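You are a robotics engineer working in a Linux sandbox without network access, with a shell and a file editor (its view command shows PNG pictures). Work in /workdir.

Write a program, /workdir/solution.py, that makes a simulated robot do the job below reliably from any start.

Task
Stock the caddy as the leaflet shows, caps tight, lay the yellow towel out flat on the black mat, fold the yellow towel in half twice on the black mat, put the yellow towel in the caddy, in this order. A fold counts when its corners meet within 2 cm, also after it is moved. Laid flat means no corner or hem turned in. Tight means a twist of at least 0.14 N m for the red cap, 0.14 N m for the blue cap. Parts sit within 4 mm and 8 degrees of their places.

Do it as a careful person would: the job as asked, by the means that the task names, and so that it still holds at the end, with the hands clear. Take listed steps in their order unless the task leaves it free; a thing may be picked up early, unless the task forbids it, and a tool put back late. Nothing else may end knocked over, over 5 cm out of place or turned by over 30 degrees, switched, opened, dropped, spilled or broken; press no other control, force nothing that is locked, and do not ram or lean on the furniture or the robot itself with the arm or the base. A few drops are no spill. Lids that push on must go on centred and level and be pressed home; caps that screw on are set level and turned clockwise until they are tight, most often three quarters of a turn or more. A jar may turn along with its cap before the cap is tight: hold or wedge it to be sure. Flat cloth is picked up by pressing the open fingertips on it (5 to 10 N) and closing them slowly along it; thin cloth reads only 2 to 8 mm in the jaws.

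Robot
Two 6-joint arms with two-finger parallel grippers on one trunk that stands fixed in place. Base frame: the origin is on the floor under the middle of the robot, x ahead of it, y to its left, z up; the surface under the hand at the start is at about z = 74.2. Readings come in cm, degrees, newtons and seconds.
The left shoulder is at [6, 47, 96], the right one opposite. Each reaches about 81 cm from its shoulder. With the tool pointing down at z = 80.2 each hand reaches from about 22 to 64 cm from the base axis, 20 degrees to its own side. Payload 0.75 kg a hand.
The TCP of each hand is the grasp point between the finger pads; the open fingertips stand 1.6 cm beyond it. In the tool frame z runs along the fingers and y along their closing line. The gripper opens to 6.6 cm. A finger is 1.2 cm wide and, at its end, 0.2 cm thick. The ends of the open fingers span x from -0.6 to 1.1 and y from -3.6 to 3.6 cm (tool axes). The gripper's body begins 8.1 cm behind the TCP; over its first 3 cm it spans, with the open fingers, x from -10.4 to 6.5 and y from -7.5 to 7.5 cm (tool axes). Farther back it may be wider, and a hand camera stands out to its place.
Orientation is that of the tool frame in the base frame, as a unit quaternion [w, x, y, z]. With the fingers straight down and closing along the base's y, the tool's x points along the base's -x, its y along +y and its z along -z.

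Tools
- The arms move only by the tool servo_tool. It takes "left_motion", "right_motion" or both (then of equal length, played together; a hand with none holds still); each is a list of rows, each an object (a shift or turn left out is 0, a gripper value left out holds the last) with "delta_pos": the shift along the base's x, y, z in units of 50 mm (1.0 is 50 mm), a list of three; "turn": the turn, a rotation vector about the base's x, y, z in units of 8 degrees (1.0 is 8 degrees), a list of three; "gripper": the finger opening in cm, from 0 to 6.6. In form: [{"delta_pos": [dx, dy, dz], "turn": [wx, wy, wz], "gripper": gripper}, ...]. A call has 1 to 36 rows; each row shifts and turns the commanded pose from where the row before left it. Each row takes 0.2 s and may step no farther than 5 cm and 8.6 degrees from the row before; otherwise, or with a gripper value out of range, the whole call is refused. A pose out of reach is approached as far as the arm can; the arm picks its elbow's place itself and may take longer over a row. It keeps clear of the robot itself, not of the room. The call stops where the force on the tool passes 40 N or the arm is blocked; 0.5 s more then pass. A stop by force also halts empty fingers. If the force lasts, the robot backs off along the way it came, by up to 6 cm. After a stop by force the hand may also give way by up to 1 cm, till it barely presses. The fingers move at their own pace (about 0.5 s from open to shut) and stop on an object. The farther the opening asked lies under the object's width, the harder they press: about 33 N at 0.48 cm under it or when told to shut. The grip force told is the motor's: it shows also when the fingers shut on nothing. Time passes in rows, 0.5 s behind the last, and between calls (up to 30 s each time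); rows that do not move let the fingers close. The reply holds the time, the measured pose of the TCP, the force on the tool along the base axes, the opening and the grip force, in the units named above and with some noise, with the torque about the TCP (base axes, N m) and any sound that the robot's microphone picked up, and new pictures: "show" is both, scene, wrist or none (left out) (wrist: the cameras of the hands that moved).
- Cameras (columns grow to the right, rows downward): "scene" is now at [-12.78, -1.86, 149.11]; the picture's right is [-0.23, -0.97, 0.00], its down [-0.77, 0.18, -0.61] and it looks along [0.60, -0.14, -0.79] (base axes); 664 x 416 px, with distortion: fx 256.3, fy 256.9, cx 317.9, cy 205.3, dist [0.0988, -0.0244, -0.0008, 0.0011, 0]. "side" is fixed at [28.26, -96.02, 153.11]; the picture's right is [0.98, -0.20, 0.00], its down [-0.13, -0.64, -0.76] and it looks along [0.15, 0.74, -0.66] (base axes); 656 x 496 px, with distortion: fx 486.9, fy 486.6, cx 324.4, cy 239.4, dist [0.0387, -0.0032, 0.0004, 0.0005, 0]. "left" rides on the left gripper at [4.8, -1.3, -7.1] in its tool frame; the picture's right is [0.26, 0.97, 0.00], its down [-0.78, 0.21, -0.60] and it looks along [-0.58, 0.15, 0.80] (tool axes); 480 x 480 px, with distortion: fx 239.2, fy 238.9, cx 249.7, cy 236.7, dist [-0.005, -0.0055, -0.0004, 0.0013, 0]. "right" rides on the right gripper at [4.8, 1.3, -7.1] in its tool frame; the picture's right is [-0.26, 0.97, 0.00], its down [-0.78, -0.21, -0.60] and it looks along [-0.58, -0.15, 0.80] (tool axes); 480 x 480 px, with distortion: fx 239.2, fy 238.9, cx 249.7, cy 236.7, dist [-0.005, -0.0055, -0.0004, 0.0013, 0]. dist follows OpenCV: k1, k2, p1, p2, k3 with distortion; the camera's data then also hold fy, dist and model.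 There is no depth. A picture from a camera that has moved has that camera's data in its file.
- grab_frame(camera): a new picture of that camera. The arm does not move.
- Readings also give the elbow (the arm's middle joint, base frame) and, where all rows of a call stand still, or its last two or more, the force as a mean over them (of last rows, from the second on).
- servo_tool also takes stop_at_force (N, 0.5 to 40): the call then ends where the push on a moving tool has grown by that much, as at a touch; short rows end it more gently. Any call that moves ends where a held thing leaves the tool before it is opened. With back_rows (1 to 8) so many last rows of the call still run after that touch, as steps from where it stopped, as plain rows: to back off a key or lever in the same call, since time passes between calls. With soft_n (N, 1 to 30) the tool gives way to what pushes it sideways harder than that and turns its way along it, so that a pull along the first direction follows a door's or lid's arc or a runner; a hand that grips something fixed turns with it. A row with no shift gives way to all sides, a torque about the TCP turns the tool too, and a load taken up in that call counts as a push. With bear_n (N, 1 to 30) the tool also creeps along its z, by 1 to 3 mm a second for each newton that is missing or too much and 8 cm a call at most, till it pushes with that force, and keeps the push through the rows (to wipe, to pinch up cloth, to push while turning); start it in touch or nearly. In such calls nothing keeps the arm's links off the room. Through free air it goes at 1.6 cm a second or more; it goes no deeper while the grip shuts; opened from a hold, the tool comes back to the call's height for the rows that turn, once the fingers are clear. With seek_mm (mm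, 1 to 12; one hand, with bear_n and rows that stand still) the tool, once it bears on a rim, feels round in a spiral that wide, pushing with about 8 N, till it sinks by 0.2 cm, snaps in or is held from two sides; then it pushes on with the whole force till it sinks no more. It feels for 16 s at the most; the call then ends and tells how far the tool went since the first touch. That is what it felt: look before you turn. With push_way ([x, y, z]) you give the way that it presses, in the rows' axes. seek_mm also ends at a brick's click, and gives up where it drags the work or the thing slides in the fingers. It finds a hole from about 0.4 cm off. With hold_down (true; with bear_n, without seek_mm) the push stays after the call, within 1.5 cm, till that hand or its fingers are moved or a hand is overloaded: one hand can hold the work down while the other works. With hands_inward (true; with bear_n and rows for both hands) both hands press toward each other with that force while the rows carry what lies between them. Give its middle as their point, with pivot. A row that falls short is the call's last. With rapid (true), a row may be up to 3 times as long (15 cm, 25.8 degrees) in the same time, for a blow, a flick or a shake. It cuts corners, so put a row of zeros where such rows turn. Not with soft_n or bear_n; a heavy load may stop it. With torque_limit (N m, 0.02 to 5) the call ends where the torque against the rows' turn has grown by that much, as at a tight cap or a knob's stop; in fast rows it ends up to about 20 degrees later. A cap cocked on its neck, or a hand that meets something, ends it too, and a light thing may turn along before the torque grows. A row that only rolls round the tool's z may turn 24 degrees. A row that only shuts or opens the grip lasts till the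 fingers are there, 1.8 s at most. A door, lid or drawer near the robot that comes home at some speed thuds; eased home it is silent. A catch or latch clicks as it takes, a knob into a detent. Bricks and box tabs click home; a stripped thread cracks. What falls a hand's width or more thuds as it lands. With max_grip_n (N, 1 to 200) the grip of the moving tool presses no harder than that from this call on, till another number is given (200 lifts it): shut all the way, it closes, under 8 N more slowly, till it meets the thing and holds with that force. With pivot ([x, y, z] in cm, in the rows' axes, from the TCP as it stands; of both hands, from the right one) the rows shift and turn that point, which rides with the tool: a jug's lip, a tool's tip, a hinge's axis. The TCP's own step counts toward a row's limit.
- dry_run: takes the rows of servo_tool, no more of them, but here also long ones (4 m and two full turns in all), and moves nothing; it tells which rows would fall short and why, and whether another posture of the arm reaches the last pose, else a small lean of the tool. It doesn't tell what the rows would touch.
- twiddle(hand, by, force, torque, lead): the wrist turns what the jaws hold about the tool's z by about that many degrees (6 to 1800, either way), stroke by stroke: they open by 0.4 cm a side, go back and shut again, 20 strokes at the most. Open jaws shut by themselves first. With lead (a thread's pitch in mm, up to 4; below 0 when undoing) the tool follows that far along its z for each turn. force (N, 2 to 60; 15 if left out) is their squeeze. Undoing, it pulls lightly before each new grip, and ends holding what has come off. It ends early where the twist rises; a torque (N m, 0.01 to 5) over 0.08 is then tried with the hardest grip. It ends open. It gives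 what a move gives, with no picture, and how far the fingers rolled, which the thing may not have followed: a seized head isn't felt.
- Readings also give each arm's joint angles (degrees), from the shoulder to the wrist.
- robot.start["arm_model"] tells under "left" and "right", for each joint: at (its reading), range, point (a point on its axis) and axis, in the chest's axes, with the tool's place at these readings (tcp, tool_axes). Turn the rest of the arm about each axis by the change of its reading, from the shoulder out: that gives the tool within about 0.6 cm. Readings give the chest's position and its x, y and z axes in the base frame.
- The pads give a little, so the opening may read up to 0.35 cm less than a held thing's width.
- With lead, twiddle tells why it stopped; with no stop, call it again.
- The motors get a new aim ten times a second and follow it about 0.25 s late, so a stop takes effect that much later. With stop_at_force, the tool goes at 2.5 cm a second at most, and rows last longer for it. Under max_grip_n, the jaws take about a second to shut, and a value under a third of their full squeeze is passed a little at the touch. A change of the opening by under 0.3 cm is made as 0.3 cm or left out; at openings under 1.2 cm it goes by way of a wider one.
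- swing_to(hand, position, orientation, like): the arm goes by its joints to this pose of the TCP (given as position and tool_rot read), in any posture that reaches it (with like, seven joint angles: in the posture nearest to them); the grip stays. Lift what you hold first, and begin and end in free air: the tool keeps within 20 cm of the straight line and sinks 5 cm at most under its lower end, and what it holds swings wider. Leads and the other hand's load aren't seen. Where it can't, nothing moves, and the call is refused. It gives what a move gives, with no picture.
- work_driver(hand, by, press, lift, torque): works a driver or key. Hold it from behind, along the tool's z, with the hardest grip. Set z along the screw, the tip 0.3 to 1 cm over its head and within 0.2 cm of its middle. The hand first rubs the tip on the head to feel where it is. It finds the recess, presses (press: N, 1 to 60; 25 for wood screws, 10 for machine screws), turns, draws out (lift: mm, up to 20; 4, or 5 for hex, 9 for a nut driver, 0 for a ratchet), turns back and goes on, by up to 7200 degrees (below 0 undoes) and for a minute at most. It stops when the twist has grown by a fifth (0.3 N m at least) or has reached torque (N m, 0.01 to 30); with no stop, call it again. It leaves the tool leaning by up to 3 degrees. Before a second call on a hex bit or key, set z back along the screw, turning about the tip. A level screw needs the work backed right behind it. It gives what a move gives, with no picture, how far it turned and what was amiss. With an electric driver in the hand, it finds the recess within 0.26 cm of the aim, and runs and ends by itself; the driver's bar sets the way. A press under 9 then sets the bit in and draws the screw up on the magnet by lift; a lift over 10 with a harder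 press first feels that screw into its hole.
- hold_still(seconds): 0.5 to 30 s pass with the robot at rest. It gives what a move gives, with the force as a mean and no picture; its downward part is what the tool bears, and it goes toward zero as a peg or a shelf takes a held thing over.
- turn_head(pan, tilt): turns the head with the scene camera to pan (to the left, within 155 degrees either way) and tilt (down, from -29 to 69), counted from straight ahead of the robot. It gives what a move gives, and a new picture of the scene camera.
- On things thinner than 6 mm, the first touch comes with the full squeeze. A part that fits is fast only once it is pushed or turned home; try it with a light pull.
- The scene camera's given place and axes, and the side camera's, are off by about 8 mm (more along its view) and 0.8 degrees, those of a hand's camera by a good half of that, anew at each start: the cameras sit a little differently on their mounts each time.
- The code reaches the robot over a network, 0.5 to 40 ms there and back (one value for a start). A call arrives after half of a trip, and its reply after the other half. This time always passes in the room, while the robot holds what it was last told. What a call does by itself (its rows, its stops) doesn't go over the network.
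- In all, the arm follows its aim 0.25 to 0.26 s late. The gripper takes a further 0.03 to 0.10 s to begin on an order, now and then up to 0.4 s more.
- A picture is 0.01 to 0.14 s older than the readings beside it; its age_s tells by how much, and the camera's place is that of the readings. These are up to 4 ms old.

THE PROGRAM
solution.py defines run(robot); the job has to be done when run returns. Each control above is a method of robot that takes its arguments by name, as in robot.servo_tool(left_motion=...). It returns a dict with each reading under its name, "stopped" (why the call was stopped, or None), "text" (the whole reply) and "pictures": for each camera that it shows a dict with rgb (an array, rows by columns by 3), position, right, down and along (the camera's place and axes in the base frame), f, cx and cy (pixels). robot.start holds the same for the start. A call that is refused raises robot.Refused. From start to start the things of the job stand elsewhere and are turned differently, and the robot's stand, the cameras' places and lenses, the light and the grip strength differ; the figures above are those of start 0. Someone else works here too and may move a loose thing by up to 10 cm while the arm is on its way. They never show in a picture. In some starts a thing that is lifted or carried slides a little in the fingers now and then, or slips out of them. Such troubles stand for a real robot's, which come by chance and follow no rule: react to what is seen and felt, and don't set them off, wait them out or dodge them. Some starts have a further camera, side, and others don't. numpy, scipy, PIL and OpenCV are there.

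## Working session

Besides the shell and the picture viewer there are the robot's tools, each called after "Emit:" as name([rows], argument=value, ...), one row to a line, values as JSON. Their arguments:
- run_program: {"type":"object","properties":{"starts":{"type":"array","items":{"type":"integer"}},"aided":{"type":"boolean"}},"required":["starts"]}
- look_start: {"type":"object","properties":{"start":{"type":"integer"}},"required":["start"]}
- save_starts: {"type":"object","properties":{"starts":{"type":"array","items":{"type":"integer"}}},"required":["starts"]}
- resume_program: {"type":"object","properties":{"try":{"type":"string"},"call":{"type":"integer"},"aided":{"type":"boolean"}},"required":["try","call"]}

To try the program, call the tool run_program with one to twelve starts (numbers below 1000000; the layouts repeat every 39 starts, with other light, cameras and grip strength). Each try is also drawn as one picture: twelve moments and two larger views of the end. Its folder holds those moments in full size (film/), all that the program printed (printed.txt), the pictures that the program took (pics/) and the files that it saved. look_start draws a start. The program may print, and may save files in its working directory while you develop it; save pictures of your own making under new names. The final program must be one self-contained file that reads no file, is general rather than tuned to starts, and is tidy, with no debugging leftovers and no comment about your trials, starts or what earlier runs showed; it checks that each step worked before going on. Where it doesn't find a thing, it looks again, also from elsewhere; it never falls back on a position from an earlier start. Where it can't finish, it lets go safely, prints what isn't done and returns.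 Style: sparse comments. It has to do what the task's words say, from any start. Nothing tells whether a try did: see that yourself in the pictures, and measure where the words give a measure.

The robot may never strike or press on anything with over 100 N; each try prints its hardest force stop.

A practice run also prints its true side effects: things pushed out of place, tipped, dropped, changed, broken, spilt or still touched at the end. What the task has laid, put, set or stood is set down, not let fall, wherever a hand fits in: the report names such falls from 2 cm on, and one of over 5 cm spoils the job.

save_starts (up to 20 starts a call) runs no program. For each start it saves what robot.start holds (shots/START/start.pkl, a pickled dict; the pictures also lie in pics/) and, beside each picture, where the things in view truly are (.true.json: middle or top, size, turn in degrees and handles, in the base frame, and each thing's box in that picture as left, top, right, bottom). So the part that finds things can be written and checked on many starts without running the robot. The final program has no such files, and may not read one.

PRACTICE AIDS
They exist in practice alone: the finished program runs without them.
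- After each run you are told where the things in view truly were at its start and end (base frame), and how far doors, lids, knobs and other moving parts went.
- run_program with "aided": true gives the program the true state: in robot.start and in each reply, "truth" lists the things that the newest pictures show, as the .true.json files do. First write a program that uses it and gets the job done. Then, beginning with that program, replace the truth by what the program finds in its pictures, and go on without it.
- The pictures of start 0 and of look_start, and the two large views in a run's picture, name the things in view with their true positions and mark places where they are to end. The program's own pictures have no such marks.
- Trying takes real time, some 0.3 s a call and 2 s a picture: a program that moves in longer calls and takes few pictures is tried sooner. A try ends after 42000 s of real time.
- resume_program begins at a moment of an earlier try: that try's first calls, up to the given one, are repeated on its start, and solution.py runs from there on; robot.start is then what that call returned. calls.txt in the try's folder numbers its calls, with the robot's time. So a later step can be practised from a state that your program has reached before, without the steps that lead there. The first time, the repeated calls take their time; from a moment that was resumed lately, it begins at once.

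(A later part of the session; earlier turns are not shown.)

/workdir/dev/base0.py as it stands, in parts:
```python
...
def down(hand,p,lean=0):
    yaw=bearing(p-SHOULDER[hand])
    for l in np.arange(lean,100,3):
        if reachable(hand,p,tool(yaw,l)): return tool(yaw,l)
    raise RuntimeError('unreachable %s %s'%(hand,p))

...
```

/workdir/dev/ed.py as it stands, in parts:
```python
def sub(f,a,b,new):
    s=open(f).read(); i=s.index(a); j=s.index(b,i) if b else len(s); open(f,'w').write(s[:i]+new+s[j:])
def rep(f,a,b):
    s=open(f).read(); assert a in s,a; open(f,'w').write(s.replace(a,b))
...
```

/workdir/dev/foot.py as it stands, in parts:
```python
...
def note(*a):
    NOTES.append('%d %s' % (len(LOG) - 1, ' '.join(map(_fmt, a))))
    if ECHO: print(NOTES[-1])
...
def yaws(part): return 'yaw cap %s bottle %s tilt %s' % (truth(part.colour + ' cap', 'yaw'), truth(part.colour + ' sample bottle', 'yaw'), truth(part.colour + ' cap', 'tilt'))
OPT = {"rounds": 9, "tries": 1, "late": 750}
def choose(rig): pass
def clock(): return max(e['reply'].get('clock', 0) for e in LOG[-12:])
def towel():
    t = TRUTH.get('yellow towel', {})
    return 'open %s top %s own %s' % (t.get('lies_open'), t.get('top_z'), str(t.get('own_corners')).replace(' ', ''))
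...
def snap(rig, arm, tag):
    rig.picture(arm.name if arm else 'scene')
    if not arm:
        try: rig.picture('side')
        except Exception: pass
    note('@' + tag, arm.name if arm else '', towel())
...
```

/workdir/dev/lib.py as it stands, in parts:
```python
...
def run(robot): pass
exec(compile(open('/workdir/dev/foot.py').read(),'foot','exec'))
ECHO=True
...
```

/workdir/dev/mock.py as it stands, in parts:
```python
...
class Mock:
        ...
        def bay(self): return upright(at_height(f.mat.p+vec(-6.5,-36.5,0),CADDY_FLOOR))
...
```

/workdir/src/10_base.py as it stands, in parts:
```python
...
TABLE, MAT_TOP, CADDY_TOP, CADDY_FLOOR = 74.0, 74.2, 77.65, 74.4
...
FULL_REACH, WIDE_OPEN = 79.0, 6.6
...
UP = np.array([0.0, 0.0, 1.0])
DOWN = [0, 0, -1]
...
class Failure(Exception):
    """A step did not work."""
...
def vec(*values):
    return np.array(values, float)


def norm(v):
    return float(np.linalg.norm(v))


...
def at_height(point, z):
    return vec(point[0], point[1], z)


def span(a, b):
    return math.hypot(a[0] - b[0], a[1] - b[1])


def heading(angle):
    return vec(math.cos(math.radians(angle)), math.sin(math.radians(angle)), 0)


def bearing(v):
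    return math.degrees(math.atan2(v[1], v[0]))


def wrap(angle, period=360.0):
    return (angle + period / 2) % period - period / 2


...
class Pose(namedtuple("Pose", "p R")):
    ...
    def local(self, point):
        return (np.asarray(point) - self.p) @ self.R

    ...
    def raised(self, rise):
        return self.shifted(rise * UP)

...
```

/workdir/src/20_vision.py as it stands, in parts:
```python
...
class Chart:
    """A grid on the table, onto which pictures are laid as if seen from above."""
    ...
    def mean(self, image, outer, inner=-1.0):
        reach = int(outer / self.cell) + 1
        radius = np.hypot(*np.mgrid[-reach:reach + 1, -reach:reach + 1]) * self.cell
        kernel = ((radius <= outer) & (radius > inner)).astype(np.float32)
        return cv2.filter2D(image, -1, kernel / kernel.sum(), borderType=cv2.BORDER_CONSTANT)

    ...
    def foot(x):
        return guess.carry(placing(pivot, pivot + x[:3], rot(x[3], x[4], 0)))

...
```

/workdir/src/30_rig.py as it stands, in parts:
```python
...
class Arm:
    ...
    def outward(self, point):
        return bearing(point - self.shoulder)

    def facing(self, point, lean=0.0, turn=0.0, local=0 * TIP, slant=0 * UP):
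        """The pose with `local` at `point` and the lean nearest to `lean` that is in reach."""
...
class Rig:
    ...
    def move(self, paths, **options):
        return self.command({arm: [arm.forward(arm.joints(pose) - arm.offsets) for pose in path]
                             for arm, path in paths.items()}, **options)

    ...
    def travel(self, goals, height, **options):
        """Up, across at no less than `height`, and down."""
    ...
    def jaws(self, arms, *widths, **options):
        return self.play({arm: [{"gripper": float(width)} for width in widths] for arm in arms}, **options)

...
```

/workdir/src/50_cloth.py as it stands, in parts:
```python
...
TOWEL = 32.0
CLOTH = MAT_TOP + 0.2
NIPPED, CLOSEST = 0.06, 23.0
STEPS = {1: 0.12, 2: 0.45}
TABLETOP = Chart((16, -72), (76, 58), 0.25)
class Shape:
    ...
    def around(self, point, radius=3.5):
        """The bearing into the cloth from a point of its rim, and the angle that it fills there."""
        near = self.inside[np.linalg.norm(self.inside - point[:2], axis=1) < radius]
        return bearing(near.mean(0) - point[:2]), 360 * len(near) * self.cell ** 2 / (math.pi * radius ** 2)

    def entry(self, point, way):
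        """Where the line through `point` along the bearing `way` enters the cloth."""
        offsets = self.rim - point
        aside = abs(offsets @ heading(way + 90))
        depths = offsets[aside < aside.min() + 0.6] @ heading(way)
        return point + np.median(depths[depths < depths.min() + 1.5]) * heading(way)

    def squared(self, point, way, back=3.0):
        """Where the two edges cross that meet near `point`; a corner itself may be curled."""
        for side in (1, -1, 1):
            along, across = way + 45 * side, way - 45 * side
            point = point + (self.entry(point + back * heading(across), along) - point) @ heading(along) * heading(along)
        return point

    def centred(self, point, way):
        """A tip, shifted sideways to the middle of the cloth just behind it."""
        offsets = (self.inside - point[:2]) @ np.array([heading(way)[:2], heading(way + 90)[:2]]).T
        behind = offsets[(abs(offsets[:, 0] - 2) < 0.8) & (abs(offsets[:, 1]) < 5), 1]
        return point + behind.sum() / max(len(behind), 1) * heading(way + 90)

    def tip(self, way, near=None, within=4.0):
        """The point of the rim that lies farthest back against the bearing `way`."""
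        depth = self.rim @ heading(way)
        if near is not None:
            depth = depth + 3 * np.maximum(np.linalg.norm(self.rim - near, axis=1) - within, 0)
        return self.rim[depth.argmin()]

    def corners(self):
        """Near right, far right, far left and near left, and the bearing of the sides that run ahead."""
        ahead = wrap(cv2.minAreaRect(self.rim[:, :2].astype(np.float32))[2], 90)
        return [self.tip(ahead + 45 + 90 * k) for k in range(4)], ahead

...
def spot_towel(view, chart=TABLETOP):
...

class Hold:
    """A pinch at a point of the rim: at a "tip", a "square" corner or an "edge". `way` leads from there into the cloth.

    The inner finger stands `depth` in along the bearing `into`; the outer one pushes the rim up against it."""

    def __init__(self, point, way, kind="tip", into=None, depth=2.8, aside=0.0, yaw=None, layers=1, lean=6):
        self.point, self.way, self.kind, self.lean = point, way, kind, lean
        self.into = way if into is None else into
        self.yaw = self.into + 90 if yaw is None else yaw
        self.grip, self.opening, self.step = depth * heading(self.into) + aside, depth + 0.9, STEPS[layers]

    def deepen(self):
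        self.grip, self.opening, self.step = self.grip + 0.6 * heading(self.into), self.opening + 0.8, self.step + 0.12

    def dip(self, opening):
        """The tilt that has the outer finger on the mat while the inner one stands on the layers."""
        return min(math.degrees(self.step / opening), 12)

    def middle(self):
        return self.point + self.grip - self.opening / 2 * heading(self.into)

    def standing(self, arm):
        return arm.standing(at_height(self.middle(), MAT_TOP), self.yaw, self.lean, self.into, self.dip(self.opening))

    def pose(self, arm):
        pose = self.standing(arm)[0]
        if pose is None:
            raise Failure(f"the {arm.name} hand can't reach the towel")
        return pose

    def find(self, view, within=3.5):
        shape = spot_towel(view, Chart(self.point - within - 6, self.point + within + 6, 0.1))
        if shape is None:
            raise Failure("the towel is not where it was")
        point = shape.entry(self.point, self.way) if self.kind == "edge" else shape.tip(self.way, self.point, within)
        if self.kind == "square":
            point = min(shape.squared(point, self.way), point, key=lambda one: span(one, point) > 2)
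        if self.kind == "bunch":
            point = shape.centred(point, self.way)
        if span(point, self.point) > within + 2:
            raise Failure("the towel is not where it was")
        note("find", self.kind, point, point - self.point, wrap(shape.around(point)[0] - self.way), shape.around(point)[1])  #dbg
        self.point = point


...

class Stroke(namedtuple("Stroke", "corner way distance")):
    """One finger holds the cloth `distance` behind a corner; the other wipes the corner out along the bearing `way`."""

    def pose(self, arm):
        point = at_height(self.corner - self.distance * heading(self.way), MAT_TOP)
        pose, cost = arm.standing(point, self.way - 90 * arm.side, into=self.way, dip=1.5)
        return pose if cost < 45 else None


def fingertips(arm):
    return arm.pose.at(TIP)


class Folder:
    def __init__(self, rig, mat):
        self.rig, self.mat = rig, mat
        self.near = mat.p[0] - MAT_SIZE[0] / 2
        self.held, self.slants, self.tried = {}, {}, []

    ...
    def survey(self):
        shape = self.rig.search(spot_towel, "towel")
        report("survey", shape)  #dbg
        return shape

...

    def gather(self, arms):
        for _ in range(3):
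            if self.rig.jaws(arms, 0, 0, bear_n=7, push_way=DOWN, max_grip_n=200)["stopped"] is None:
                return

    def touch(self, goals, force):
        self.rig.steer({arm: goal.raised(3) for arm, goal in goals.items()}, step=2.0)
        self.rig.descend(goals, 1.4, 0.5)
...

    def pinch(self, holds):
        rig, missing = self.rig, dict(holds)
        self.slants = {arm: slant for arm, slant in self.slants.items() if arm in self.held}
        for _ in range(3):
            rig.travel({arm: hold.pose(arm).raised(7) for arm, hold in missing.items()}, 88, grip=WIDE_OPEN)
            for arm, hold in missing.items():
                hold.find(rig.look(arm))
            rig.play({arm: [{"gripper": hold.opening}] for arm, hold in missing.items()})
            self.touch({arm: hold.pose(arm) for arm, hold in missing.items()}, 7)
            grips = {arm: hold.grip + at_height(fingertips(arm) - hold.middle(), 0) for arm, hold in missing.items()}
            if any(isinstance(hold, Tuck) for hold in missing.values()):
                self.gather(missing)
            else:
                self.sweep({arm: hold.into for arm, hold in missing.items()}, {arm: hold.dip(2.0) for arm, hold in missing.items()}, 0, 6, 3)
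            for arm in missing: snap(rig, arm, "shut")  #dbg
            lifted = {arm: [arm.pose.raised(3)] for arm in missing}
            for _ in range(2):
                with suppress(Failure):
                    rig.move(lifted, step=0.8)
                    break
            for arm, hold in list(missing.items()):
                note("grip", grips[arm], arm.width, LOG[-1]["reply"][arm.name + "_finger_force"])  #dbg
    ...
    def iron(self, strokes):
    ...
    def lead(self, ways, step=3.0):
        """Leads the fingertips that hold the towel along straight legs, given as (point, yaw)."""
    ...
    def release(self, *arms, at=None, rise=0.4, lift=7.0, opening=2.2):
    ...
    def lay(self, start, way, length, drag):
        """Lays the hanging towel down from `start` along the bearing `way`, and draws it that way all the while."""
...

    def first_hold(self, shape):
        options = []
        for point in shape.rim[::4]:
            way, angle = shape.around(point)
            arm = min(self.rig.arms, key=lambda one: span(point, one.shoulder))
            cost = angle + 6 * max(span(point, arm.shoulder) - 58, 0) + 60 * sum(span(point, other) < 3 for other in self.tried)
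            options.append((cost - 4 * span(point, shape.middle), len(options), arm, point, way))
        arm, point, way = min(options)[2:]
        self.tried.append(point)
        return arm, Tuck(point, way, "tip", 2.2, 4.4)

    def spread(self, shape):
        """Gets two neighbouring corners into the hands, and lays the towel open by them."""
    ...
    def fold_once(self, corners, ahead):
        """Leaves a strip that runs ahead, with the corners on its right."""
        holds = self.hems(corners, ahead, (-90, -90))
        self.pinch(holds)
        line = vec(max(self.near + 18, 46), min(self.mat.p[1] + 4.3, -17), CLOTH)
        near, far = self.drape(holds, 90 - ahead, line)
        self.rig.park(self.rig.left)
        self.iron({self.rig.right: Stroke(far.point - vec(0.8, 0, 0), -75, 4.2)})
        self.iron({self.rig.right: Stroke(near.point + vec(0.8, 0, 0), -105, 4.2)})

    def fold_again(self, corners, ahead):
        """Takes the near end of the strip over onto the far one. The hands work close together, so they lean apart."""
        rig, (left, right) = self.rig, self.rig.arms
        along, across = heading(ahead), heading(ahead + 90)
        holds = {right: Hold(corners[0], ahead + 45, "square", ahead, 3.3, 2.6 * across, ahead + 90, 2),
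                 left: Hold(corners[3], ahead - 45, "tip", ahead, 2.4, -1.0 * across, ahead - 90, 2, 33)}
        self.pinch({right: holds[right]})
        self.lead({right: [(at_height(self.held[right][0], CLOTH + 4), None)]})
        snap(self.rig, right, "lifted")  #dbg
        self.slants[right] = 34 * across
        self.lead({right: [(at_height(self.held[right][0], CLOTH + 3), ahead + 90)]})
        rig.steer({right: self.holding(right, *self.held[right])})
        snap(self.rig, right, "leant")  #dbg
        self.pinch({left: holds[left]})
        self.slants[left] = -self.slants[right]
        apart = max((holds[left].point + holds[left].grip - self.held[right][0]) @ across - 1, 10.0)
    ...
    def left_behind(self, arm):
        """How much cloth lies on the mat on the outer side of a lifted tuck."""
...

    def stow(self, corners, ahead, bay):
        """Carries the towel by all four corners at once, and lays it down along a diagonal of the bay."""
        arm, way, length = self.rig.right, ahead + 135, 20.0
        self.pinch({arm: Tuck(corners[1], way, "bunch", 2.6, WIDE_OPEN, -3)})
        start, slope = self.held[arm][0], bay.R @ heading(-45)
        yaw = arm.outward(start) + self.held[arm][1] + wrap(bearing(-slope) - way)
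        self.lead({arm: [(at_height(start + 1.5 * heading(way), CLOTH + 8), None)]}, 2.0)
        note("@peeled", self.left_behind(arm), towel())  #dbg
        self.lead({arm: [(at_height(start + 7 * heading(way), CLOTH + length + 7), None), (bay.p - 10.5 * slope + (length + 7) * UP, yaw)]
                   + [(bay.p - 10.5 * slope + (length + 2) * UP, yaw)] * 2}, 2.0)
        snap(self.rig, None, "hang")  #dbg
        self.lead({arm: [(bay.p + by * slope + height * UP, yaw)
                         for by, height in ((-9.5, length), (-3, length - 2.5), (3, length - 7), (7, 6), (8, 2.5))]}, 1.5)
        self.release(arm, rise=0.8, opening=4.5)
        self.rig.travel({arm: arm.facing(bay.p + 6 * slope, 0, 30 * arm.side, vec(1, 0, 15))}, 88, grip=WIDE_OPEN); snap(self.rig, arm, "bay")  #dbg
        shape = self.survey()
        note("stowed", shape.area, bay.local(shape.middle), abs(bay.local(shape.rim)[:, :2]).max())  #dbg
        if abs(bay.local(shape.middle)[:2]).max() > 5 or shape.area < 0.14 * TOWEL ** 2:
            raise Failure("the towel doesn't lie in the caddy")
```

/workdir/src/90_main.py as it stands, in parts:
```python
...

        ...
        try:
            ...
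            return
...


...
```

View /workdir/v/a.png

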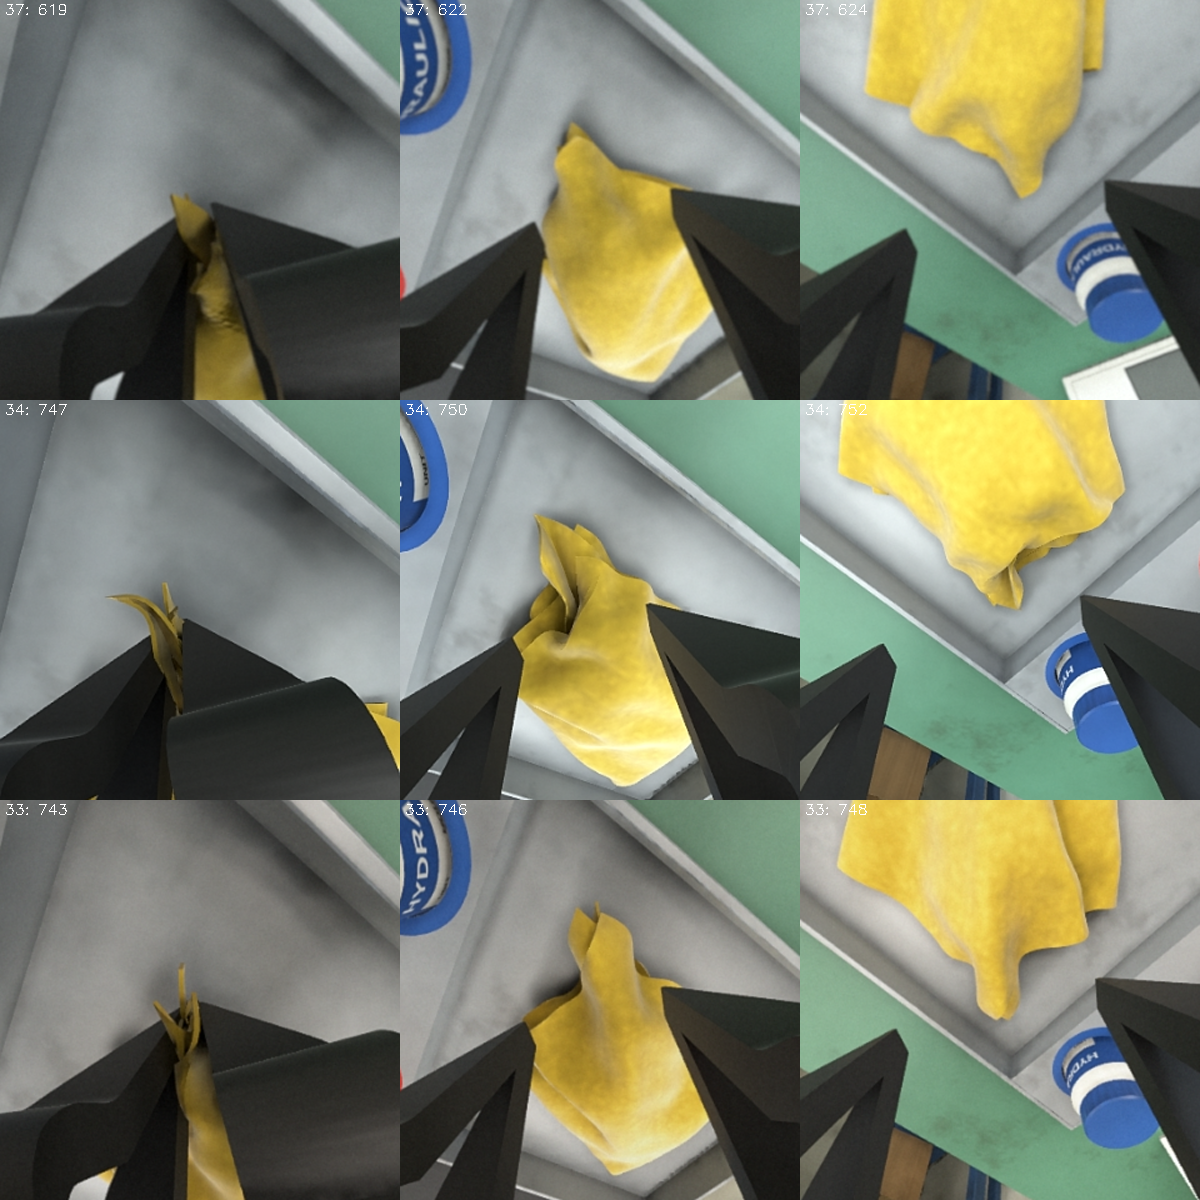

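```bash
cd /workdir && cat dev/moved.py | head -30; python3 dev/moved.py 2>&1 | tail -20; for s in 7 9 22 24 27 32 33 34 35 36 37 38; do grep " state " runs/041_start$s/notes.txt | tail -3 | head -2| cut -c1-150; done
```

```text
import pickle,sys,numpy as np
for run in sys.argv[1:]:
    try: L=pickle.load(open(f'/workdir/runs/{run}/log.pkl','rb'))
    except Exception: continue
    T={};H={};t=0;W={};held={}
    for i,e in enumerate(L):
        r=e['reply']
        for a in('left','right'):
            if r.get(a+'_position') is not None: H[a]=np.array(r[a+'_position']);W[a]=r[a+'_grip_width']; t=r['clock']
        for n,(j,o) in T.items():
            c=np.array(o.get('centre',o.get('top')))
            rad=25 if 'towel' in n else 6
            if any(np.linalg.norm(H[a]-c)<rad and W[a]<5.5 for a in H): held[n]=i
        for o in r.get('truth') or []:
            n=o['name']; c=np.array(o.get('centre',o.get('top')))
            if n=='caddy' and 'top' not in o: continue
            if n in T:
                j,p=T[n]; c0=np.array(p.get('centre',p.get('top')))
                if np.linalg.norm(c-c0)>1.0 and held.get(n,-1)<j and c0[2]<79.1 and c[2]<79.1: print(run,n,'calls',j,i,'t',t,c0,'->',c,'tilt',o.get('tilt'),'hands',H['left'].round(),H['right'].round())
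            T[n]=(i,o)
411 state 1101.94 0.00 [31.04 33.27 31.75 32.25] 1.19 True 543.60 [31.00 -23.00] [64.25 -24.00] [64.75 7.75] [32.50 8.00]
467 state 565.44 1.01 [15.78 32.02 15.25 33.25] 0.84 True 607.30 [31.50 -19.25] [63.50 -18.25] [63.75 -3.00] [30.50 -3.50]
506 state 1100.50 -2.86 [31.06 32.37 32.28 31.79] 1.26 True 649.70 [26.75 -36.25] [59.00 -39.00] [60.50 -6.75] [28.75 -5.25]
562 state 571.50 5.49 [15.60 32.99 14.52 33.88] 1.22 True 713.00 [32.75 -22.75] [65.50 -18.75] [64.75 -4.25] [31.00 -7.25]
633 state 1080.25 -2.66 [31.58 33.09 31.27 32.12] 1.36 True 814.20 [23.50 -32.50] [56.50 -35.00] [57.75 -3.75] [25.75 -1.00]
689 state 545.62 5.14 [15.63 31.69 15.27 32.91] 1.15 True 877.70 [33.75 -19.25] [65.25 -15.75] [64.50 -0.50] [31.75 -3.75]
423 state 1094.38 0.00 [32.25 31.75 32.25 31.75] 1.12 True 552.80 [29.00 -25.50] [60.75 -25.75] [61.25 6.50] [29.50 6.75]
479 state 565.19 1.77 [15.27 33.02 15.50 33.78] 1.07 True 616.80 [30.25 -20.75] [63.25 -19.50] [63.25 -4.00] [29.50 -5.50]
415 state 1091.00 2.05 [32.00 32.78 32.08 30.79] 0.82 True 531.50 [27.75 -24.00] [60.50 -22.50] [58.25 9.50] [27.50 8.00]
469 state 561.62 -1.59 [15.52 31.54 15.70 33.28] 1.31 True 591.50 [29.00 -18.75] [60.50 -20.25] [63.00 -4.75] [29.75 -3.25]
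430 state 1068.00 -0.73 [32.25 30.26 31.30 31.80] 1.20 True 581.20 [29.50 -24.00] [59.75 -24.75] [61.50 6.50] [29.75 8.25]
486 state 562.12 4.44 [15.82 32.89 14.75 34.06] 1.25 True 644.90 [32.50 -19.25] [65.25 -16.25] [65.00 -1.50] [31.00 -3.50]
604 state 1102.69 0.00 [32.25 30.50 32.02 31.26] 2.06 True 783.00 [28.75 -24.25] [59.25 -24.75] [60.50 7.25] [29.25 8.00]
661 state 560.62 1.85 [15.05 32.53 14.76 33.27] 1.14 True 846.60 [30.75 -20.25] [63.25 -18.75] [62.75 -4.00] [29.50 -5.25]
609 state 1104.19 0.00 [32.00 32.25 30.25 32.55] 1.84 True 763.90 [28.00 -23.50] [60.25 -23.50] [60.25 6.75] [27.75 8.50]
665 state 559.31 9.01 [16.19 32.47 14.92 32.53] 1.03 True 827.90 [30.75 -25.25] [62.75 -19.75] [60.50 -5.00] [28.25 -9.25]
412 state 1104.00 -0.75 [31.50 32.27 32.02 32.76] 0.92 True 554.00 [28.25 -23.50] [60.50 -24.75] [61.50 7.25] [28.75 8.00]
468 state 554.38 -0.55 [15.01 32.75 15.00 32.25] 1.00 True 618.50 [29.50 -18.25] [62.25 -18.75] [62.25 -3.75] [30.00 -3.25]
488 state 1102.44 1.64 [31.81 32.53 31.81 32.53] 1.11 True 631.10 [32.00 -26.50] [64.50 -25.00] [62.50 6.75] [30.00 5.25]
544 state 556.50 0.00 [14.52 32.75 14.76 32.50] 1.46 True 693.50 [30.25 -18.25] [63.00 -18.75] [63.50 -4.00] [31.00 -3.75]
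484 state 1068.25 1.75 [31.52 31.29 31.81 30.55] 1.55 True 618.00 [29.50 -24.25] [60.75 -22.75] [58.75 9.00] [28.25 7.25]
538 state 534.12 0.96 [15.30 31.77 14.80 34.25] 1.10 True 679.30 [31.00 -19.00] [62.75 -18.00] [64.00 -3.25] [29.75 -3.75]
484 state 1083.75 2.12 [31.76 32.26 32.08 30.77] 1.29 True 641.90 [32.50 -27.25] [64.75 -26.50] [62.50 5.50] [31.75 4.50]
541 state 558.69 -1.36 [15.75 32.75 14.02 33.31] 1.42 True 705.60 [28.75 -19.50] [61.50 -19.75] [62.25 -5.75] [29.00 -3.75]
```

```bash
cd /workdir && python3 dev/moved.py $(cd runs; ls -d 036_* 038_* 041_*) | cut -c1-170; sed -n 200,310p src/20_vision.py | head -0; grep -n "def bay" -B2 -A16 src/40_parts.py; cat dev/stages.py; cat dev/ed.py; cat dev/build.sh
```

```text
036_start12 red cap calls 101 102 t 128.7 [26.9 14.1 74.8] -> [29.   9.  74.8] tilt 0 hands [27. 14. 78.] [ 23. -54. 106.]
036_start13 red sample bottle calls 34 35 t 52.8 [28.  -0.5 78.5] -> [28.2 -6.4 78.7] tilt 5 hands [ 22.  53. 106.] [28. -4. 89.]
036_start13 red sample bottle calls 36 37 t 53.9 [28.2 -7.1 78.8] -> [ 28.5 -12.7  76.6] tilt 90 hands [ 22.  53. 106.] [29. -3. 85.]
036_start19 red sample bottle calls 18 19 t 33.3 [40.4 22.6 78.3] -> [39.1 27.6 78.3] tilt 0 hands [39. 25. 89.] [ 22. -54. 106.]
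036_start19 red sample bottle calls 198 199 t 257.2 [ 52.8 -38.6  78.7] -> [ 54.2 -38.4  78.7] tilt 0 hands [ 22.  54. 106.] [ 53. -50.  83.]
036_start19 caddy calls 198 199 t 257.2 [ 38.2 -44.3  74.4] -> [ 39.3 -43.   74.4] tilt None hands [ 22.  54. 106.] [ 53. -50.  83.]
036_start21 red cap calls 117 118 t 154.1 [28.9  0.3 75. ] -> [31.4  6.2 75. ] tilt 0 hands [ 22.  54. 106.] [29. -0. 78.]
036_start21 caddy calls 148 149 t 193.9 [ 38.1 -44.3  74.4] -> [ 39.  -43.2  74.4] tilt None hands [ 22.  54. 106.] [ 53. -40.  83.]
036_start6 red sample bottle calls 34 35 t 53.0 [28.6 -0.2 78.5] -> [29.5 -5.1 78.6] tilt 1 hands [ 23.  53. 106.] [27. -2. 88.]
036_start6 red sample bottle calls 199 200 t 252.6 [ 52.6 -38.7  78.7] -> [ 54.1 -38.5  78.7] tilt 0 hands [ 23.  54. 106.] [ 53. -51.  83.]
036_start6 caddy calls 199 200 t 252.6 [ 38.1 -44.5  74.4] -> [ 39.6 -44.4  74.4] tilt None hands [ 23.  54. 106.] [ 53. -51.  83.]
036_start6 red sample bottle calls 200 201 t 254.5 [ 54.1 -38.5  78.7] -> [ 55.2 -38.5  78.7] tilt 0 hands [ 23.  54. 106.] [ 53. -50.  82.]
036_start6 caddy calls 200 201 t 254.5 [ 39.6 -44.4  74.4] -> [ 40.8 -44.5  74.4] tilt None hands [ 23.  54. 106.] [ 53. -50.  82.]
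036_start6 red sample bottle calls 202 203 t 257.9 [ 55.2 -38.5  78.7] -> [ 53.9 -35.5  78.8] tilt 1 hands [ 23.  54. 106.] [ 53. -52.  84.]
036_start6 caddy calls 202 203 t 257.9 [ 40.8 -44.5  74.4] -> [ 39.4 -41.3  74.5] tilt None hands [ 23.  54. 106.] [ 53. -52.  84.]
038_start22 blue sample bottle calls 59 60 t 77.0 [39.6 19.5 78.3] -> [31.2 21.8 78.3] tilt 0 hands [40. 19. 85.] [ 22. -53. 106.]
038_start22 red sample bottle calls 213 214 t 270.5 [ 53.9 -49.9  78.9] -> [ 53.7 -50.9  78.9] tilt 6 hands [ 22.  54. 106.] [ 57. -50.  81.]
038_start22 blue sample bottle calls 213 214 t 270.5 [ 53.1 -61.2  78.7] -> [ 52.9 -62.2  78.7] tilt 0 hands [ 22.  54. 106.] [ 57. -50.  81.]
038_start22 red sample bottle calls 214 215 t 271.2 [ 53.7 -50.9  78.9] -> [ 53.4 -52.4  78.9] tilt 6 hands [ 22.  54. 106.] [ 57. -51.  81.]
038_start22 blue sample bottle calls 214 215 t 271.2 [ 52.9 -62.2  78.7] -> [ 52.2 -63.7  78.7] tilt 0 hands [ 22.  54. 106.] [ 57. -51.  81.]
038_start22 caddy calls 214 215 t 271.2 [ 38.9 -55.2  74.4] -> [ 38.4 -56.4  74.4] tilt None hands [ 22.  54. 106.] [ 57. -51.  81.]
038_start24 blue sample bottle calls 57 58 t 75.9 [37.  21.  78.3] -> [37.9 15.9 78.3] tilt 0 hands [36. 23. 89.] [ 22. -55. 106.]
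038_start24 blue sample bottle calls 59 60 t 77.6 [37.9 15.4 78.3] -> [38.3 13.3 78.3] tilt 0 hands [36. 17. 88.] [ 21. -55. 106.]
038_start26 blue sample bottle calls 74 75 t 99.9 [33.4  0.2 78.5] -> [36.3 -3.8 78.6] tilt 3 hands [ 21.  54. 106.] [32. -2. 88.]
038_start26 blue sample bottle calls 75 76 t 99.9 [36.3 -3.8 78.6] -> [37.  -4.8 78.6] tilt 2 hands [ 21.  54. 106.] [32. -2. 88.]
038_start26 blue sample bottle calls 76 77 t 101.1 [37.  -4.8 78.6] -> [ 40.8 -10.1  76.6] tilt 90 hands [ 21.  54. 106.] [34. -0. 85.]
038_start27 red sample bottle calls 20 21 t 32.6 [41.4 21.2 78.3] -> [41.5 27.8 78.3] tilt 0 hands [41. 21. 85.] [ 22. -54. 106.]
038_start27 blue sample bottle calls 217 218 t 276.5 [ 53.4 -50.4  78.7] -> [ 52.1 -50.3  78.7] tilt 0 hands [ 23.  53. 106.] [ 56. -39.  81.]
038_start27 caddy calls 217 218 t 276.5 [ 39.4 -43.6  74.4] -> [ 37.9 -43.9  74.4] tilt None hands [ 23.  53. 106.] [ 56. -39.  81.]
038_start9 blue sample bottle calls 73 74 t 95.6 [29.   2.2 78.3] -> [30.6  6.9 78.3] tilt 0 hands [ 21.  53. 106.] [27.  0. 88.]
038_start9 blue sample bottle calls 75 76 t 97.5 [30.8  7.5 78.3] -> [31.9 10.8 78.3] tilt 0 hands [ 21.  53. 106.] [30.  6. 88.]
041_start22 red cap calls 98 99 t 122.6 [39.4 32.5 74.8] -> [42.3 32.4 74.8] tilt 0 hands [37. 33. 82.] [ 22. -54. 106.]
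041_start22 red cap calls 100 101 t 123.8 [42.3 32.4 74.8] -> [44.8 32.4 74.8] tilt 0 hands [41. 32. 78.] [ 22. -54. 106.]
041_start24 red sample bottle calls 34 35 t 52.2 [28.4 -0.2 78.5] -> [29.3 -4.5 78.5] tilt 1 hands [ 22.  55. 106.] [28. -3. 89.]
041_start24 red sample bottle calls 35 36 t 52.2 [29.3 -4.5 78.5] -> [29.6 -5.7 78.6] tilt 3 hands [ 22.  55. 106.] [28. -3. 89.]
041_start24 red sample bottle calls 36 37 t 53.8 [29.6 -5.7 78.6] -> [30.5 -9.8 78.5] tilt 0 hands [ 22.  55. 106.] [28. -7. 89.]
041_start35 red sample bottle calls 20 21 t 32.8 [34.2 18.3 78.3] -> [28.7 23.1 78.3] tilt 0 hands [34. 18. 85.] [ 22. -54. 106.]
041_start7 blue sample bottle calls 73 74 t 99.3 [34.   0.3 78.5] -> [34.7  1.9 78.5] tilt 0 hands [ 21.  53. 106.] [33. -2. 88.]
041_start7 blue sample bottle calls 75 76 t 100.5 [34.9  2.3 78.5] -> [37.6  9.7 78.5] tilt 0 hands [ 21.  53. 106.] [34.  1. 85.]
292-            self.wells = wells
293-
294:    def bay(self):
295-        self.follow(spot_caps(self.rig.overview()))
296-        red, blue = (self.wells[colour] for colour in COLOURS)
297-        return upright(at_height((red + blue) / 2, CADDY_FLOOR), bearing(red - blue) - 90).carry(upright(vec(-RINGS_TO_BAY, 0, 0)))
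298-
299-    def stock(self):
300-        self.survey()
301-        for part in self.parts:
302-            for tries_left in (3, 2, 1, 0):
303-                try:
304-                    (self.screw_cap if part.kind == "cap" else self.seat_bottle)(part, self.fetch(part))
305-                    break
306-                except Failure as failure:
307-                    note("FAIL", failure)  #dbg
308-                    self.recover()
309-                    if part.done or not tries_left:
310-                        raise
import sys,re,json,glob,numpy as np,itertools
np.set_printoptions(precision=1,suppress=True,linewidth=200)
def own(l):
    m=re.search(r'own (\[\[.*\]\])',l); return np.array(json.loads(m.group(1))) if m else None
for d in sorted(glob.glob(f'runs/{sys.argv[1]}_start*'),key=lambda s:int(s.split('start')[1])):
    L=open(d+'/notes.txt').read().split('\n'); S=[i for i,l in enumerate(L) if '@survey' in l]
    ends=[i for i,l in enumerate(L) if ' ends ' in l]
    out=d.split('start')[1]+':'
    for e in ends:
        flat=L[max(i for i in S if i<e)]; out+=f" flat@{flat.split()[0]} {flat.split()[4]}"
        nx=[i for i in S if i>e]
        c=own(L[nx[0]]); o=np.argsort(c[:,0]); near,far=o[:2],o[2:]
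        # held (top) corners: those high at @over
        ov=own(L[max(i for i in range(e) if '@over' in L[i])]); key=lambda k:ov[k,2]
        near=sorted(near,key=key); far=sorted(far,key=key)
        out+=f" | f1 near {(c[near[1]]-c[near[0]])[:2]} far {(c[far[1]]-c[far[0]])[:2]}"
        order=[far[0],far[1],near[1],near[0]]
        e2=[i for i,l in enumerate(L) if ' end ' in l and i>e]
        if e2 and len(nx)>1 and e2[0]<nx[1]:
            c=own(L[nx[1]])[order]; sp=max(np.linalg.norm((a-b)[:2]) for a,b in itertools.combinations(c,2))
            out+=f" | f2@{L[nx[1]].split()[0]} {sp:.1f} {(c[1]-c[0])[:2]}{(c[2]-c[0])[:2]}{(c[3]-c[0])[:2]} z{c[:,2].max():.1f}"
            p=[l for l in L[nx[1]:] if '@peeled' in l]
            if p:
                c=own(p[0])[order]; out+=f" | peel {float(p[0].split()[2]):.1f} {c[:,2]-74}"
            if len(nx)>2:
                c=own(L[nx[2]])[order]; sp=max(np.linalg.norm((a-b)[:2]) for a,b in itertools.combinations(c,2)); out+=f" | end {sp:.1f}"
    print(out)
def sub(f,a,b,new):
    s=open(f).read(); i=s.index(a); j=s.index(b,i) if b else len(s); open(f,'w').write(s[:i]+new+s[j:])
def rep(f,a,b):
    s=open(f).read(); assert a in s,a; open(f,'w').write(s.replace(a,b))
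B,V,G,P,C,M=['/workdir/src/'+n+'.py' for n in('10_base','20_vision','30_rig','40_parts','50_cloth','90_main')]
#!/bin/bash
# dev/build.sh [main file] -> dev build;  dev/build.sh final -> clean build
cd /workdir
if [ "$1" = final ]; then cat src/[1-9]*.py | grep -v '#dbg' > solution.py
else cat src/[1-8]*.py ${1:-src/90_main.py} dev/foot.py > solution.py; fi
python3 -c "import ast;ast.parse(open('solution.py').read())" && wc -l solution.py
```

```bash
cd /workdir && cp src/50_cloth.py dev/cloth_v11.py && python3 - <<'E'
exec(open('/workdir/dev/ed.py').read())
rep(C,'STEPS = {1: 0.12, 2: 0.45}','LAYER = 0.125')
sub(C,'    def centred(self, point, way):','    def tip(self','''    def straddled(self, tip, way, width):
        """The middle of the deepest line across a tip on which the cloth is narrower than `width`."""
        along, across = np.array([heading(way)[:2], heading(way + 90)[:2]]) @ (self.inside - tip[:2]).T
        for depth in np.arange(4.0, 1.6, -0.1):
            band = across[along < depth]
            if np.ptp(band) < width:
                break
        return tip + depth * heading(way) + (band.min() + band.max()) / 2 * heading(way + 90)

''')
sub(C,'class Hold:','class Stroke(','''class Hold:
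    """A pinch at a point of the rim: at a "tip", a "square" corner or an "edge". `way` leads from there into the cloth.

    The inner finger stands `depth` in along the bearing `into`; the outer one pushes the rim up against it."""

    def __init__(self, point, way, kind="tip", into=None, depth=2.8, aside=0.0, yaw=None, layers=1, lean=6):
        self.point, self.way, self.kind, self.lean = point, way, kind, lean
        self.into = way if into is None else into
        self.yaw = self.into + 90 if yaw is None else yaw
        self.grip, self.opening, self.step = depth * heading(self.into) + aside, depth + 0.9, layers * LAYER
        self.force, self.skew = 7 if layers == 1 else 9, 0.0

    def deepen(self):
        self.grip, self.opening, self.step = self.grip + 0.6 * heading(self.into), self.opening + 0.8, self.step + 0.12

    def dip(self, opening):
        """The tilt that has the outer finger on the mat while the inner one stands on the layers."""
        return min(math.degrees(self.step / opening), 12) - self.skew

    def middle(self):
        return self.point + self.grip - self.opening / 2 * heading(self.into)

    def standing(self, arm):
        return arm.standing(self.middle() - 0.2 * UP, self.yaw, self.lean, self.into, self.dip(self.opening))

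    def pose(self, arm):
        pose = self.standing(arm)[0]
        if pose is None:
            raise Failure(f"the {arm.name} hand can't reach the towel")
        return pose

    def find(self, view, within=3.5):
        shape = spot_towel(view, Chart(self.point - within - 6, self.point + within + 6, 0.1))
        if shape is None:
            raise Failure("the towel is not where it was")
        point = shape.entry(self.point, self.way) if self.kind == "edge" else shape.tip(self.way, self.point, within)
        if self.kind == "square":
            point = min(shape.squared(point, self.way), point, key=lambda one: span(one, point) > 2)
        if self.kind == "stack":
            self.grip = shape.straddled(point, self.way, self.opening - 0.7) - 0.85 * heading(self.way) - point
        if span(point, self.point) > within + 2:
            raise Failure("the towel is not where it was")
        note("find", self.kind, point, point - self.point, wrap(shape.around(point)[0] - self.way), shape.around(point)[1], self.grip)  #dbg
        self.point = point


class Tuck(Hold):
    """A pinch that closes across the way into the cloth, and gathers all layers into a ridge.

    At a "stack" of corners both fingers stand on the mat; a "heap" is taken wherever the fingers come down."""

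    def __init__(self, point, way, kind, depth, opening, layers=1, lean=6):
        super().__init__(point, way, kind, way + 90, yaw=way, layers=layers, lean=lean)
        self.grip, self.opening, self.step = depth * heading(way), opening, 0.0

    def deepen(self):
        self.grip, self.opening = self.grip + 0.5 * heading(self.way), min(self.opening + 0.8, WIDE_OPEN)

    def middle(self):
        return self.point + self.grip

    def find(self, view, within=3.5):
        if self.kind != "heap":
            super().find(view, within)


''')
rep(C,'point = at_height(self.corner - self.distance * heading(self.way), MAT_TOP)','point = self.corner - self.distance * heading(self.way) - 0.2 * UP')
rep(C,'self.held, self.slants, self.tried = {}, {}, []','self.held, self.slants, self.tried, self.bay = {}, {}, [], None')
rep(C,'''    def gather(self, arms):
        for _ in range(3):
            if self.rig.jaws(arms, 0, 0, bear_n=7,''','''    def gather(self, arms, force):
        for _ in range(3):
            if self.rig.jaws(arms, 0, 0, bear_n=force,''')
rep(C,'''    def pinch(self, holds):
        rig, missing = self.rig, dict(holds)
''','''    def level(self, arm, hold, aside):
        """Feels on the bare mat, `aside` of a hold, how far the line of the fingertips is tilted unknown to the motors."""
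        heights = []
        for dip in (4, -4, 4, -4):
            pose = arm.standing(hold.middle() + aside - 0.1 * UP, hold.yaw, hold.lean, hold.into, dip)[0]
            if pose is None:
                return
            if not heights:
                self.rig.travel({arm: pose.raised(5)}, 84, grip=WIDE_OPEN)
            self.touch({arm: pose}, 7)
            heights.append(fingertips(arm)[2] - abs(arm.pose.R[2, 1]) * arm.width / 2)
        self.rig.move({arm: [arm.pose.raised(6)]}, step=2.0)
        hold.skew = np.clip(math.degrees(np.mean(np.diff(heights) * (-1, 1, -1)) / arm.width), -2.5, 2.5)
        note("level", vec(*heights), hold.skew)  #dbg

    def pinch(self, holds):
        rig, missing, force = self.rig, dict(holds), max(hold.force for hold in holds.values())
''')
rep(C,'for arm, hold in missing.items()}, 7)','for arm, hold in missing.items()}, force)')
rep(C,'self.gather(missing)','self.gather(missing, force)')
rep(C,'for arm, hold in missing.items()}, 0, 6, 3)','for arm, hold in missing.items()}, 0, force - 1, 3)')
rep(C,'''    def first_hold(self, shape):
        options = []
''','''    def first_hold(self, shape):
        options = []
        if self.bay:
            stowed = shape.inside[np.linalg.norm(shape.inside - self.bay.p[:2], axis=1) < 5]
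            if len(stowed):
                return self.rig.right, Tuck(at_height(stowed.mean(0), CLOTH + 0.8), 0, "heap", 0, 5.0)
''')
rep(C,'line = vec(max(self.near + 18, 46),','line = vec(max(self.near + 20, 46.5),')
rep(C,'''        self.pinch({right: holds[right]})
        self.lead({right: [(at_height(self.held''','''        self.level(right, holds[right], 4 * along - 6 * across)
        self.pinch({right: holds[right]})
        self.lead({right: [(at_height(self.held''')
sub(C,'    def stow(self, corners',None,'''    def take_corners(self, arm, corner, way):
        """Lifts all four corners in one pinch, and gives the place where they lay."""
        hold = Tuck(corner, way, "stack", 3.5, WIDE_OPEN, 4, -3)
        self.level(arm, hold, -7.5 * heading(way))
        for _ in range(3):
            self.pinch({arm: hold})
            start = at_height(self.held[arm][0], CLOTH)
            self.lead({arm: [(start + heading(way) + 7 * UP, None)]}, 2.0)
            left = self.left_behind(arm)
            note("@peeled", left, towel())  #dbg
            if left < 0.8:
                return start
            self.lead({arm: [(start + 2 * UP, None)]}, 2.0)
            self.release(arm, at={arm: start}, rise=0.6, opening=4.5)
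        raise Failure("the lowest corner doesn't come into the fingers")

    def part(self, arm, point, way):
        """Sets the fingers astride a ridge that runs along `way`, and draws it flat."""
        goal = arm.standing(point, way, 0)[0]
        self.rig.travel({arm: goal.raised(6)}, 82, grip=1.8)
        self.touch({arm: goal}, 2)
        snap(self.rig, arm, "astride")  #dbg
        self.rig.jaws([arm], 3.0, 4.2, 5.4, WIDE_OPEN, WIDE_OPEN, bear_n=2, push_way=DOWN)
        snap(self.rig, arm, "parted")  #dbg
        self.rig.move({arm: [arm.pose.raised(7)]}, step=2.0)
        snap(self.rig, arm, "left")  #dbg

    def stow(self, corners, ahead, bay):
        """Carries the towel by all four corners at once, and lays it down along a diagonal of the bay."""
        arm, way, length, slope = self.rig.right, ahead + 135, 20.0, bay.R @ heading(-45)
        self.rig.travel({arm: arm.facing(np.mean(corners, 0), 0, 30 * arm.side, vec(2, 0, 18))}, 88, grip=WIDE_OPEN); snap(self.rig, arm, "packet")  #dbg
        start, self.bay = self.take_corners(arm, corners[1], way), bay
        yaw = arm.outward(start) + self.held[arm][1] + wrap(bearing(-slope) - way)
        self.lead({arm: [(start + 7 * heading(way) + (length + 7) * UP, None)]}, 2.0)
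        snap(self.rig, None, "aloft")  #dbg
        self.lead({arm: [(bay.p - 11 * slope + (length + 7) * UP, yaw)] + [(bay.p - 11 * slope + (length + 2) * UP, yaw)] * 2}, 2.0)
        snap(self.rig, None, "hang")  #dbg
        self.lead({arm: [(bay.p + by * slope + height * UP, yaw)
                         for by, height in ((-10, length), (-3.5, length - 2.5), (2.5, length - 7), (6, 6), (7, 2.5))]}, 1.5)
        self.release(arm, rise=0.8, opening=4.5)
        steps = [lambda: self.part(arm, bay.p + 5.5 * slope + 0.5 * UP, bearing(-slope)),
                 lambda: self.iron({arm: Stroke(bay.p + 9 * slope + 0.7 * UP, bearing(slope), 5.0)})]
        for step in steps[::OPT["order"]]:
            step()
        self.rig.travel({arm: arm.facing(bay.p + 2 * slope, 0, 30 * arm.side, vec(2, 0, 20))}, 88, grip=WIDE_OPEN); snap(self.rig, arm, "bay")  #dbg
        shape = self.survey()
        note("stowed", shape.area, bay.local(shape.middle), abs(bay.local(shape.rim)[:, :2]).max())  #dbg
        if abs(bay.local(shape.middle)[:2]).max() > 5 or shape.area < 0.14 * TOWEL ** 2:
            raise Failure("the towel doesn't lie in the caddy")
        if clock() < OPT["again"]: self.spread(shape); self.survey()  #dbg
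''')
rep('/workdir/dev/foot.py','OPT = {"rounds": 9, "tries": 1, "late": 750}\ndef choose(rig): pass','OPT = {"rounds": 9, "tries": 1, "late": 750, "order": 1, "again": 800}\ndef choose(rig): OPT["order"] = 1 - 2 * (int(abs(rig.scene_error[0]) * 1e4) % 2); note("OPT", OPT)')
E
sed -n 80,130p dev/mock.py
```

```text
        p.update(rgb=im,position=pose.p,right=pose.R[:,0],down=pose.R[:,1],along=pose.R[:,2]); return self.reply({camera:p})
def rawpose_rel(n):
    w,x,y,z=S0[n+'_tool_rot']; return Pose(vec(*S0[n+'_position']),Ro.from_quat([x,y,z,w]).as_matrix()).relative(rawpose(S0['pictures'][n]))
SCENE=rawpose(S0['pictures']['scene'])
def setup(mx,my,seed=0):
    mat=upright(vec(mx,my,MAT_TOP)); m=Mock(mat,seed); LOG.clear(); rig=Rig(_Tap(m)); rig.scene_cast=np.zeros(3)
    for a in rig.arms: a.mount,a.cast=m.mount[a.name],np.zeros(3)
    return m,rig,Folder(rig,mat)
if __name__=='__main__':
    mx,my=float(sys.argv[1]),float(sys.argv[2]); m,rig,f=setup(mx,my,int(sys.argv[3]))
    ECHO=False
    for kv in sys.argv[4:]: OPT[kv.split('=')[0]]=float(kv.split('=')[1])
    class St:
        def bay(self): return upright(at_height(f.mat.p+vec(-6.5,-36.5,0),CADDY_FLOOR))
    exec(open('/workdir/src/90_main.py').read()); OPT['rounds']=int(OPT['rounds'])
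    if OPT.get('lax'): f.folded=lambda sizes: f.state()[1:3]
    try: fold_and_stow(f,St())
    except Exception: print(traceback.format_exc()[-600:])
    print('\n'.join(n[:130] for n in NOTES if n.split()[1] in('FAIL','state','judged','end','@peeled','folded','stowed','RESYNC'))); print('clock',m.clock,'gap',m.gap)
    mont(m.film,'/workdir/v/mock.png',8,200)
```

```bash
cd /workdir && (timeout 560 python3 dev/mock.py 49.5 -8 1 late=140 lax=1 again=0 > /tmp/m1.txt 2>&1 & timeout 560 python3 dev/mock.py 49.5 -18 2 late=140 lax=1 again=900 > /tmp/m2.txt 2>&1; wait); tail -22 /tmp/m1.txt; tail -22 /tmp/m2.txt
```

```text
    start, self.bay = self.take_corners(arm, corners[1], way), bay
                      ~~~~~~~~~~~~~~~~~^^^^^^^^^^^^^^^^^^^^^^
  File "/workdir/src/50_cloth.py", line 638, in take_corners
    raise Failure("the lowest corner doesn't come into the fingers")
Failure: the lowest corner doesn't come into the fingers

1 state 537.56 -37.18 [20.59 21.98 24.96 21.92] 2.82 False 1.00 [45.00 25.00] [57.25 6.75] [70.75 27.75] [55.00 43.00]
1 judged False False 0 0
93 state 1078.19 -0.84 [31.75 32.26 31.77 33.01] 0.94 False 120.20 [35.75 -15.50] [68.00 -16.25] [69.25 15.50] [36.25 16.25]
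101 state 1078.19 -0.84 [31.75 32.26 31.77 33.01] 0.94 False 130.10 [35.75 -15.50] [68.00 -16.25] [69.25 15.50] [36.25 16.25]
101 judged True True 0.12 0.08
129 state 1046.44 0.00 [31.00 33.00 31.00 32.50] 1.95 True 161.10 [29.75 -23.50] [62.75 -23.50] [62.50 7.50] [30.00 7.50]
137 state 1046.44 0.00 [31.00 33.00 31.00 32.50] 1.95 True 171.40 [29.75 -23.50] [62.75 -23.50] [62.50 7.50] [30.00 7.50]
137 judged True False 0.00 0.11
192 state 526.19 0.51 [15.25 32.28 14.11 34.00] 1.59 True 233.70 [32.75 -17.75] [65.00 -16.25] [66.75 -2.25] [32.75 -2.50]
242 end [47.32 -16.96 74.40] [3.28 2.63 0.00] [-3.42 2.77 0.00] 10.00
272 state 251.81 0.00 [15.75 14.25 15.76 14.75] 0.97 True 314.20 [33.25 -16.75] [47.50 -17.00] [48.00 -1.25] [33.25 -1.00]
304 @peeled 0.84 open None top 81.6 own [[47.4,-16.7,81.2],[46.0,-15.1,81.4],[40.5,-15.8,74.4],[43.2,-16.6,77.6]]
323 @peeled 1.22 open None top 82.2 own [[47.5,-14.4,82.2],[48.4,-16.3,80.1],[40.5,-15.8,74.4],[43.0,-16.9,74.5]]
342 @peeled 0.85 open None top 81.9 own [[49.4,-17.3,81.9],[48.6,-17.8,80.9],[40.5,-16.0,74.4],[46.7,-16.6,76.8]]
349 FAIL the lowest corner doesn't come into the fingers
clock 380.99999999992735 gap (np.float64(1.3664375750138238), array([34.17,  0.18, 95.96]), array([62.42, -0.45, 95.59]))
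  File "/workdir/src/50_cloth.py", line 571, in fold_once
    near, far = self.drape(holds, 90 - ahead, line)
                ~~~~~~~~~~^^^^^^^^^^^^^^^^^^^^^^^^^
  File "/workdir/src/50_cloth.py", line 556, in drape
    mark.find(self.rig.look(arm), 4.5)
    ~~~~~~~~~^^^^^^^^^^^^^^^^^^^^^^^^^
  File "/workdir/src/50_cloth.py", line 115, in find
    raise Failure("the towel is not where it was")
Failure: the towel is not where it was

1 state 555.56 30.96 [26.52 21.36 22.85 19.31] 5.56 False 1.00 [58.50 6.00] [70.00 24.00] [58.50 43.75] [45.75 29.25]
1 judged False False 0 0
93 state 972.88 -1.38 [29.01 30.48 31.55 32.77] 2.80 False 117.40 [37.00 -13.50] [67.25 -17.25] [69.00 14.25] [36.25 15.50]
101 state 972.88 -1.38 [29.01 30.48 31.55 32.77] 2.80 False 127.30 [37.00 -13.50] [67.25 -17.25] [69.00 14.25] [36.25 15.50]
101 judged True False 0.61 0.08
131 state 884.19 1.01 [30.04 32.25 27.06 31.77] 2.60 True 160.30 [31.75 -31.75] [63.75 -27.75] [62.00 -0.75] [30.25 -1.75]
131 judged False False 0 0
160 state 1000.12 -4.76 [32.00 29.34 31.85 32.35] 1.66 True 192.00 [30.75 -30.75] [60.00 -33.00] [62.50 -1.25] [30.25 1.25]
168 state 1000.12 -4.76 [32.00 29.34 31.85 32.35] 1.66 True 202.70 [30.75 -30.75] [60.00 -33.00] [62.50 -1.25] [30.25 1.25]
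168 judged True False 0.01 0.17
188 FAIL the towel is not where it was
clock 233.90000000003604 gap (np.float64(0.45918032915447043), array([33.69, -1.13, 95.95]), array([62.84,  0.81, 95.52]))
```

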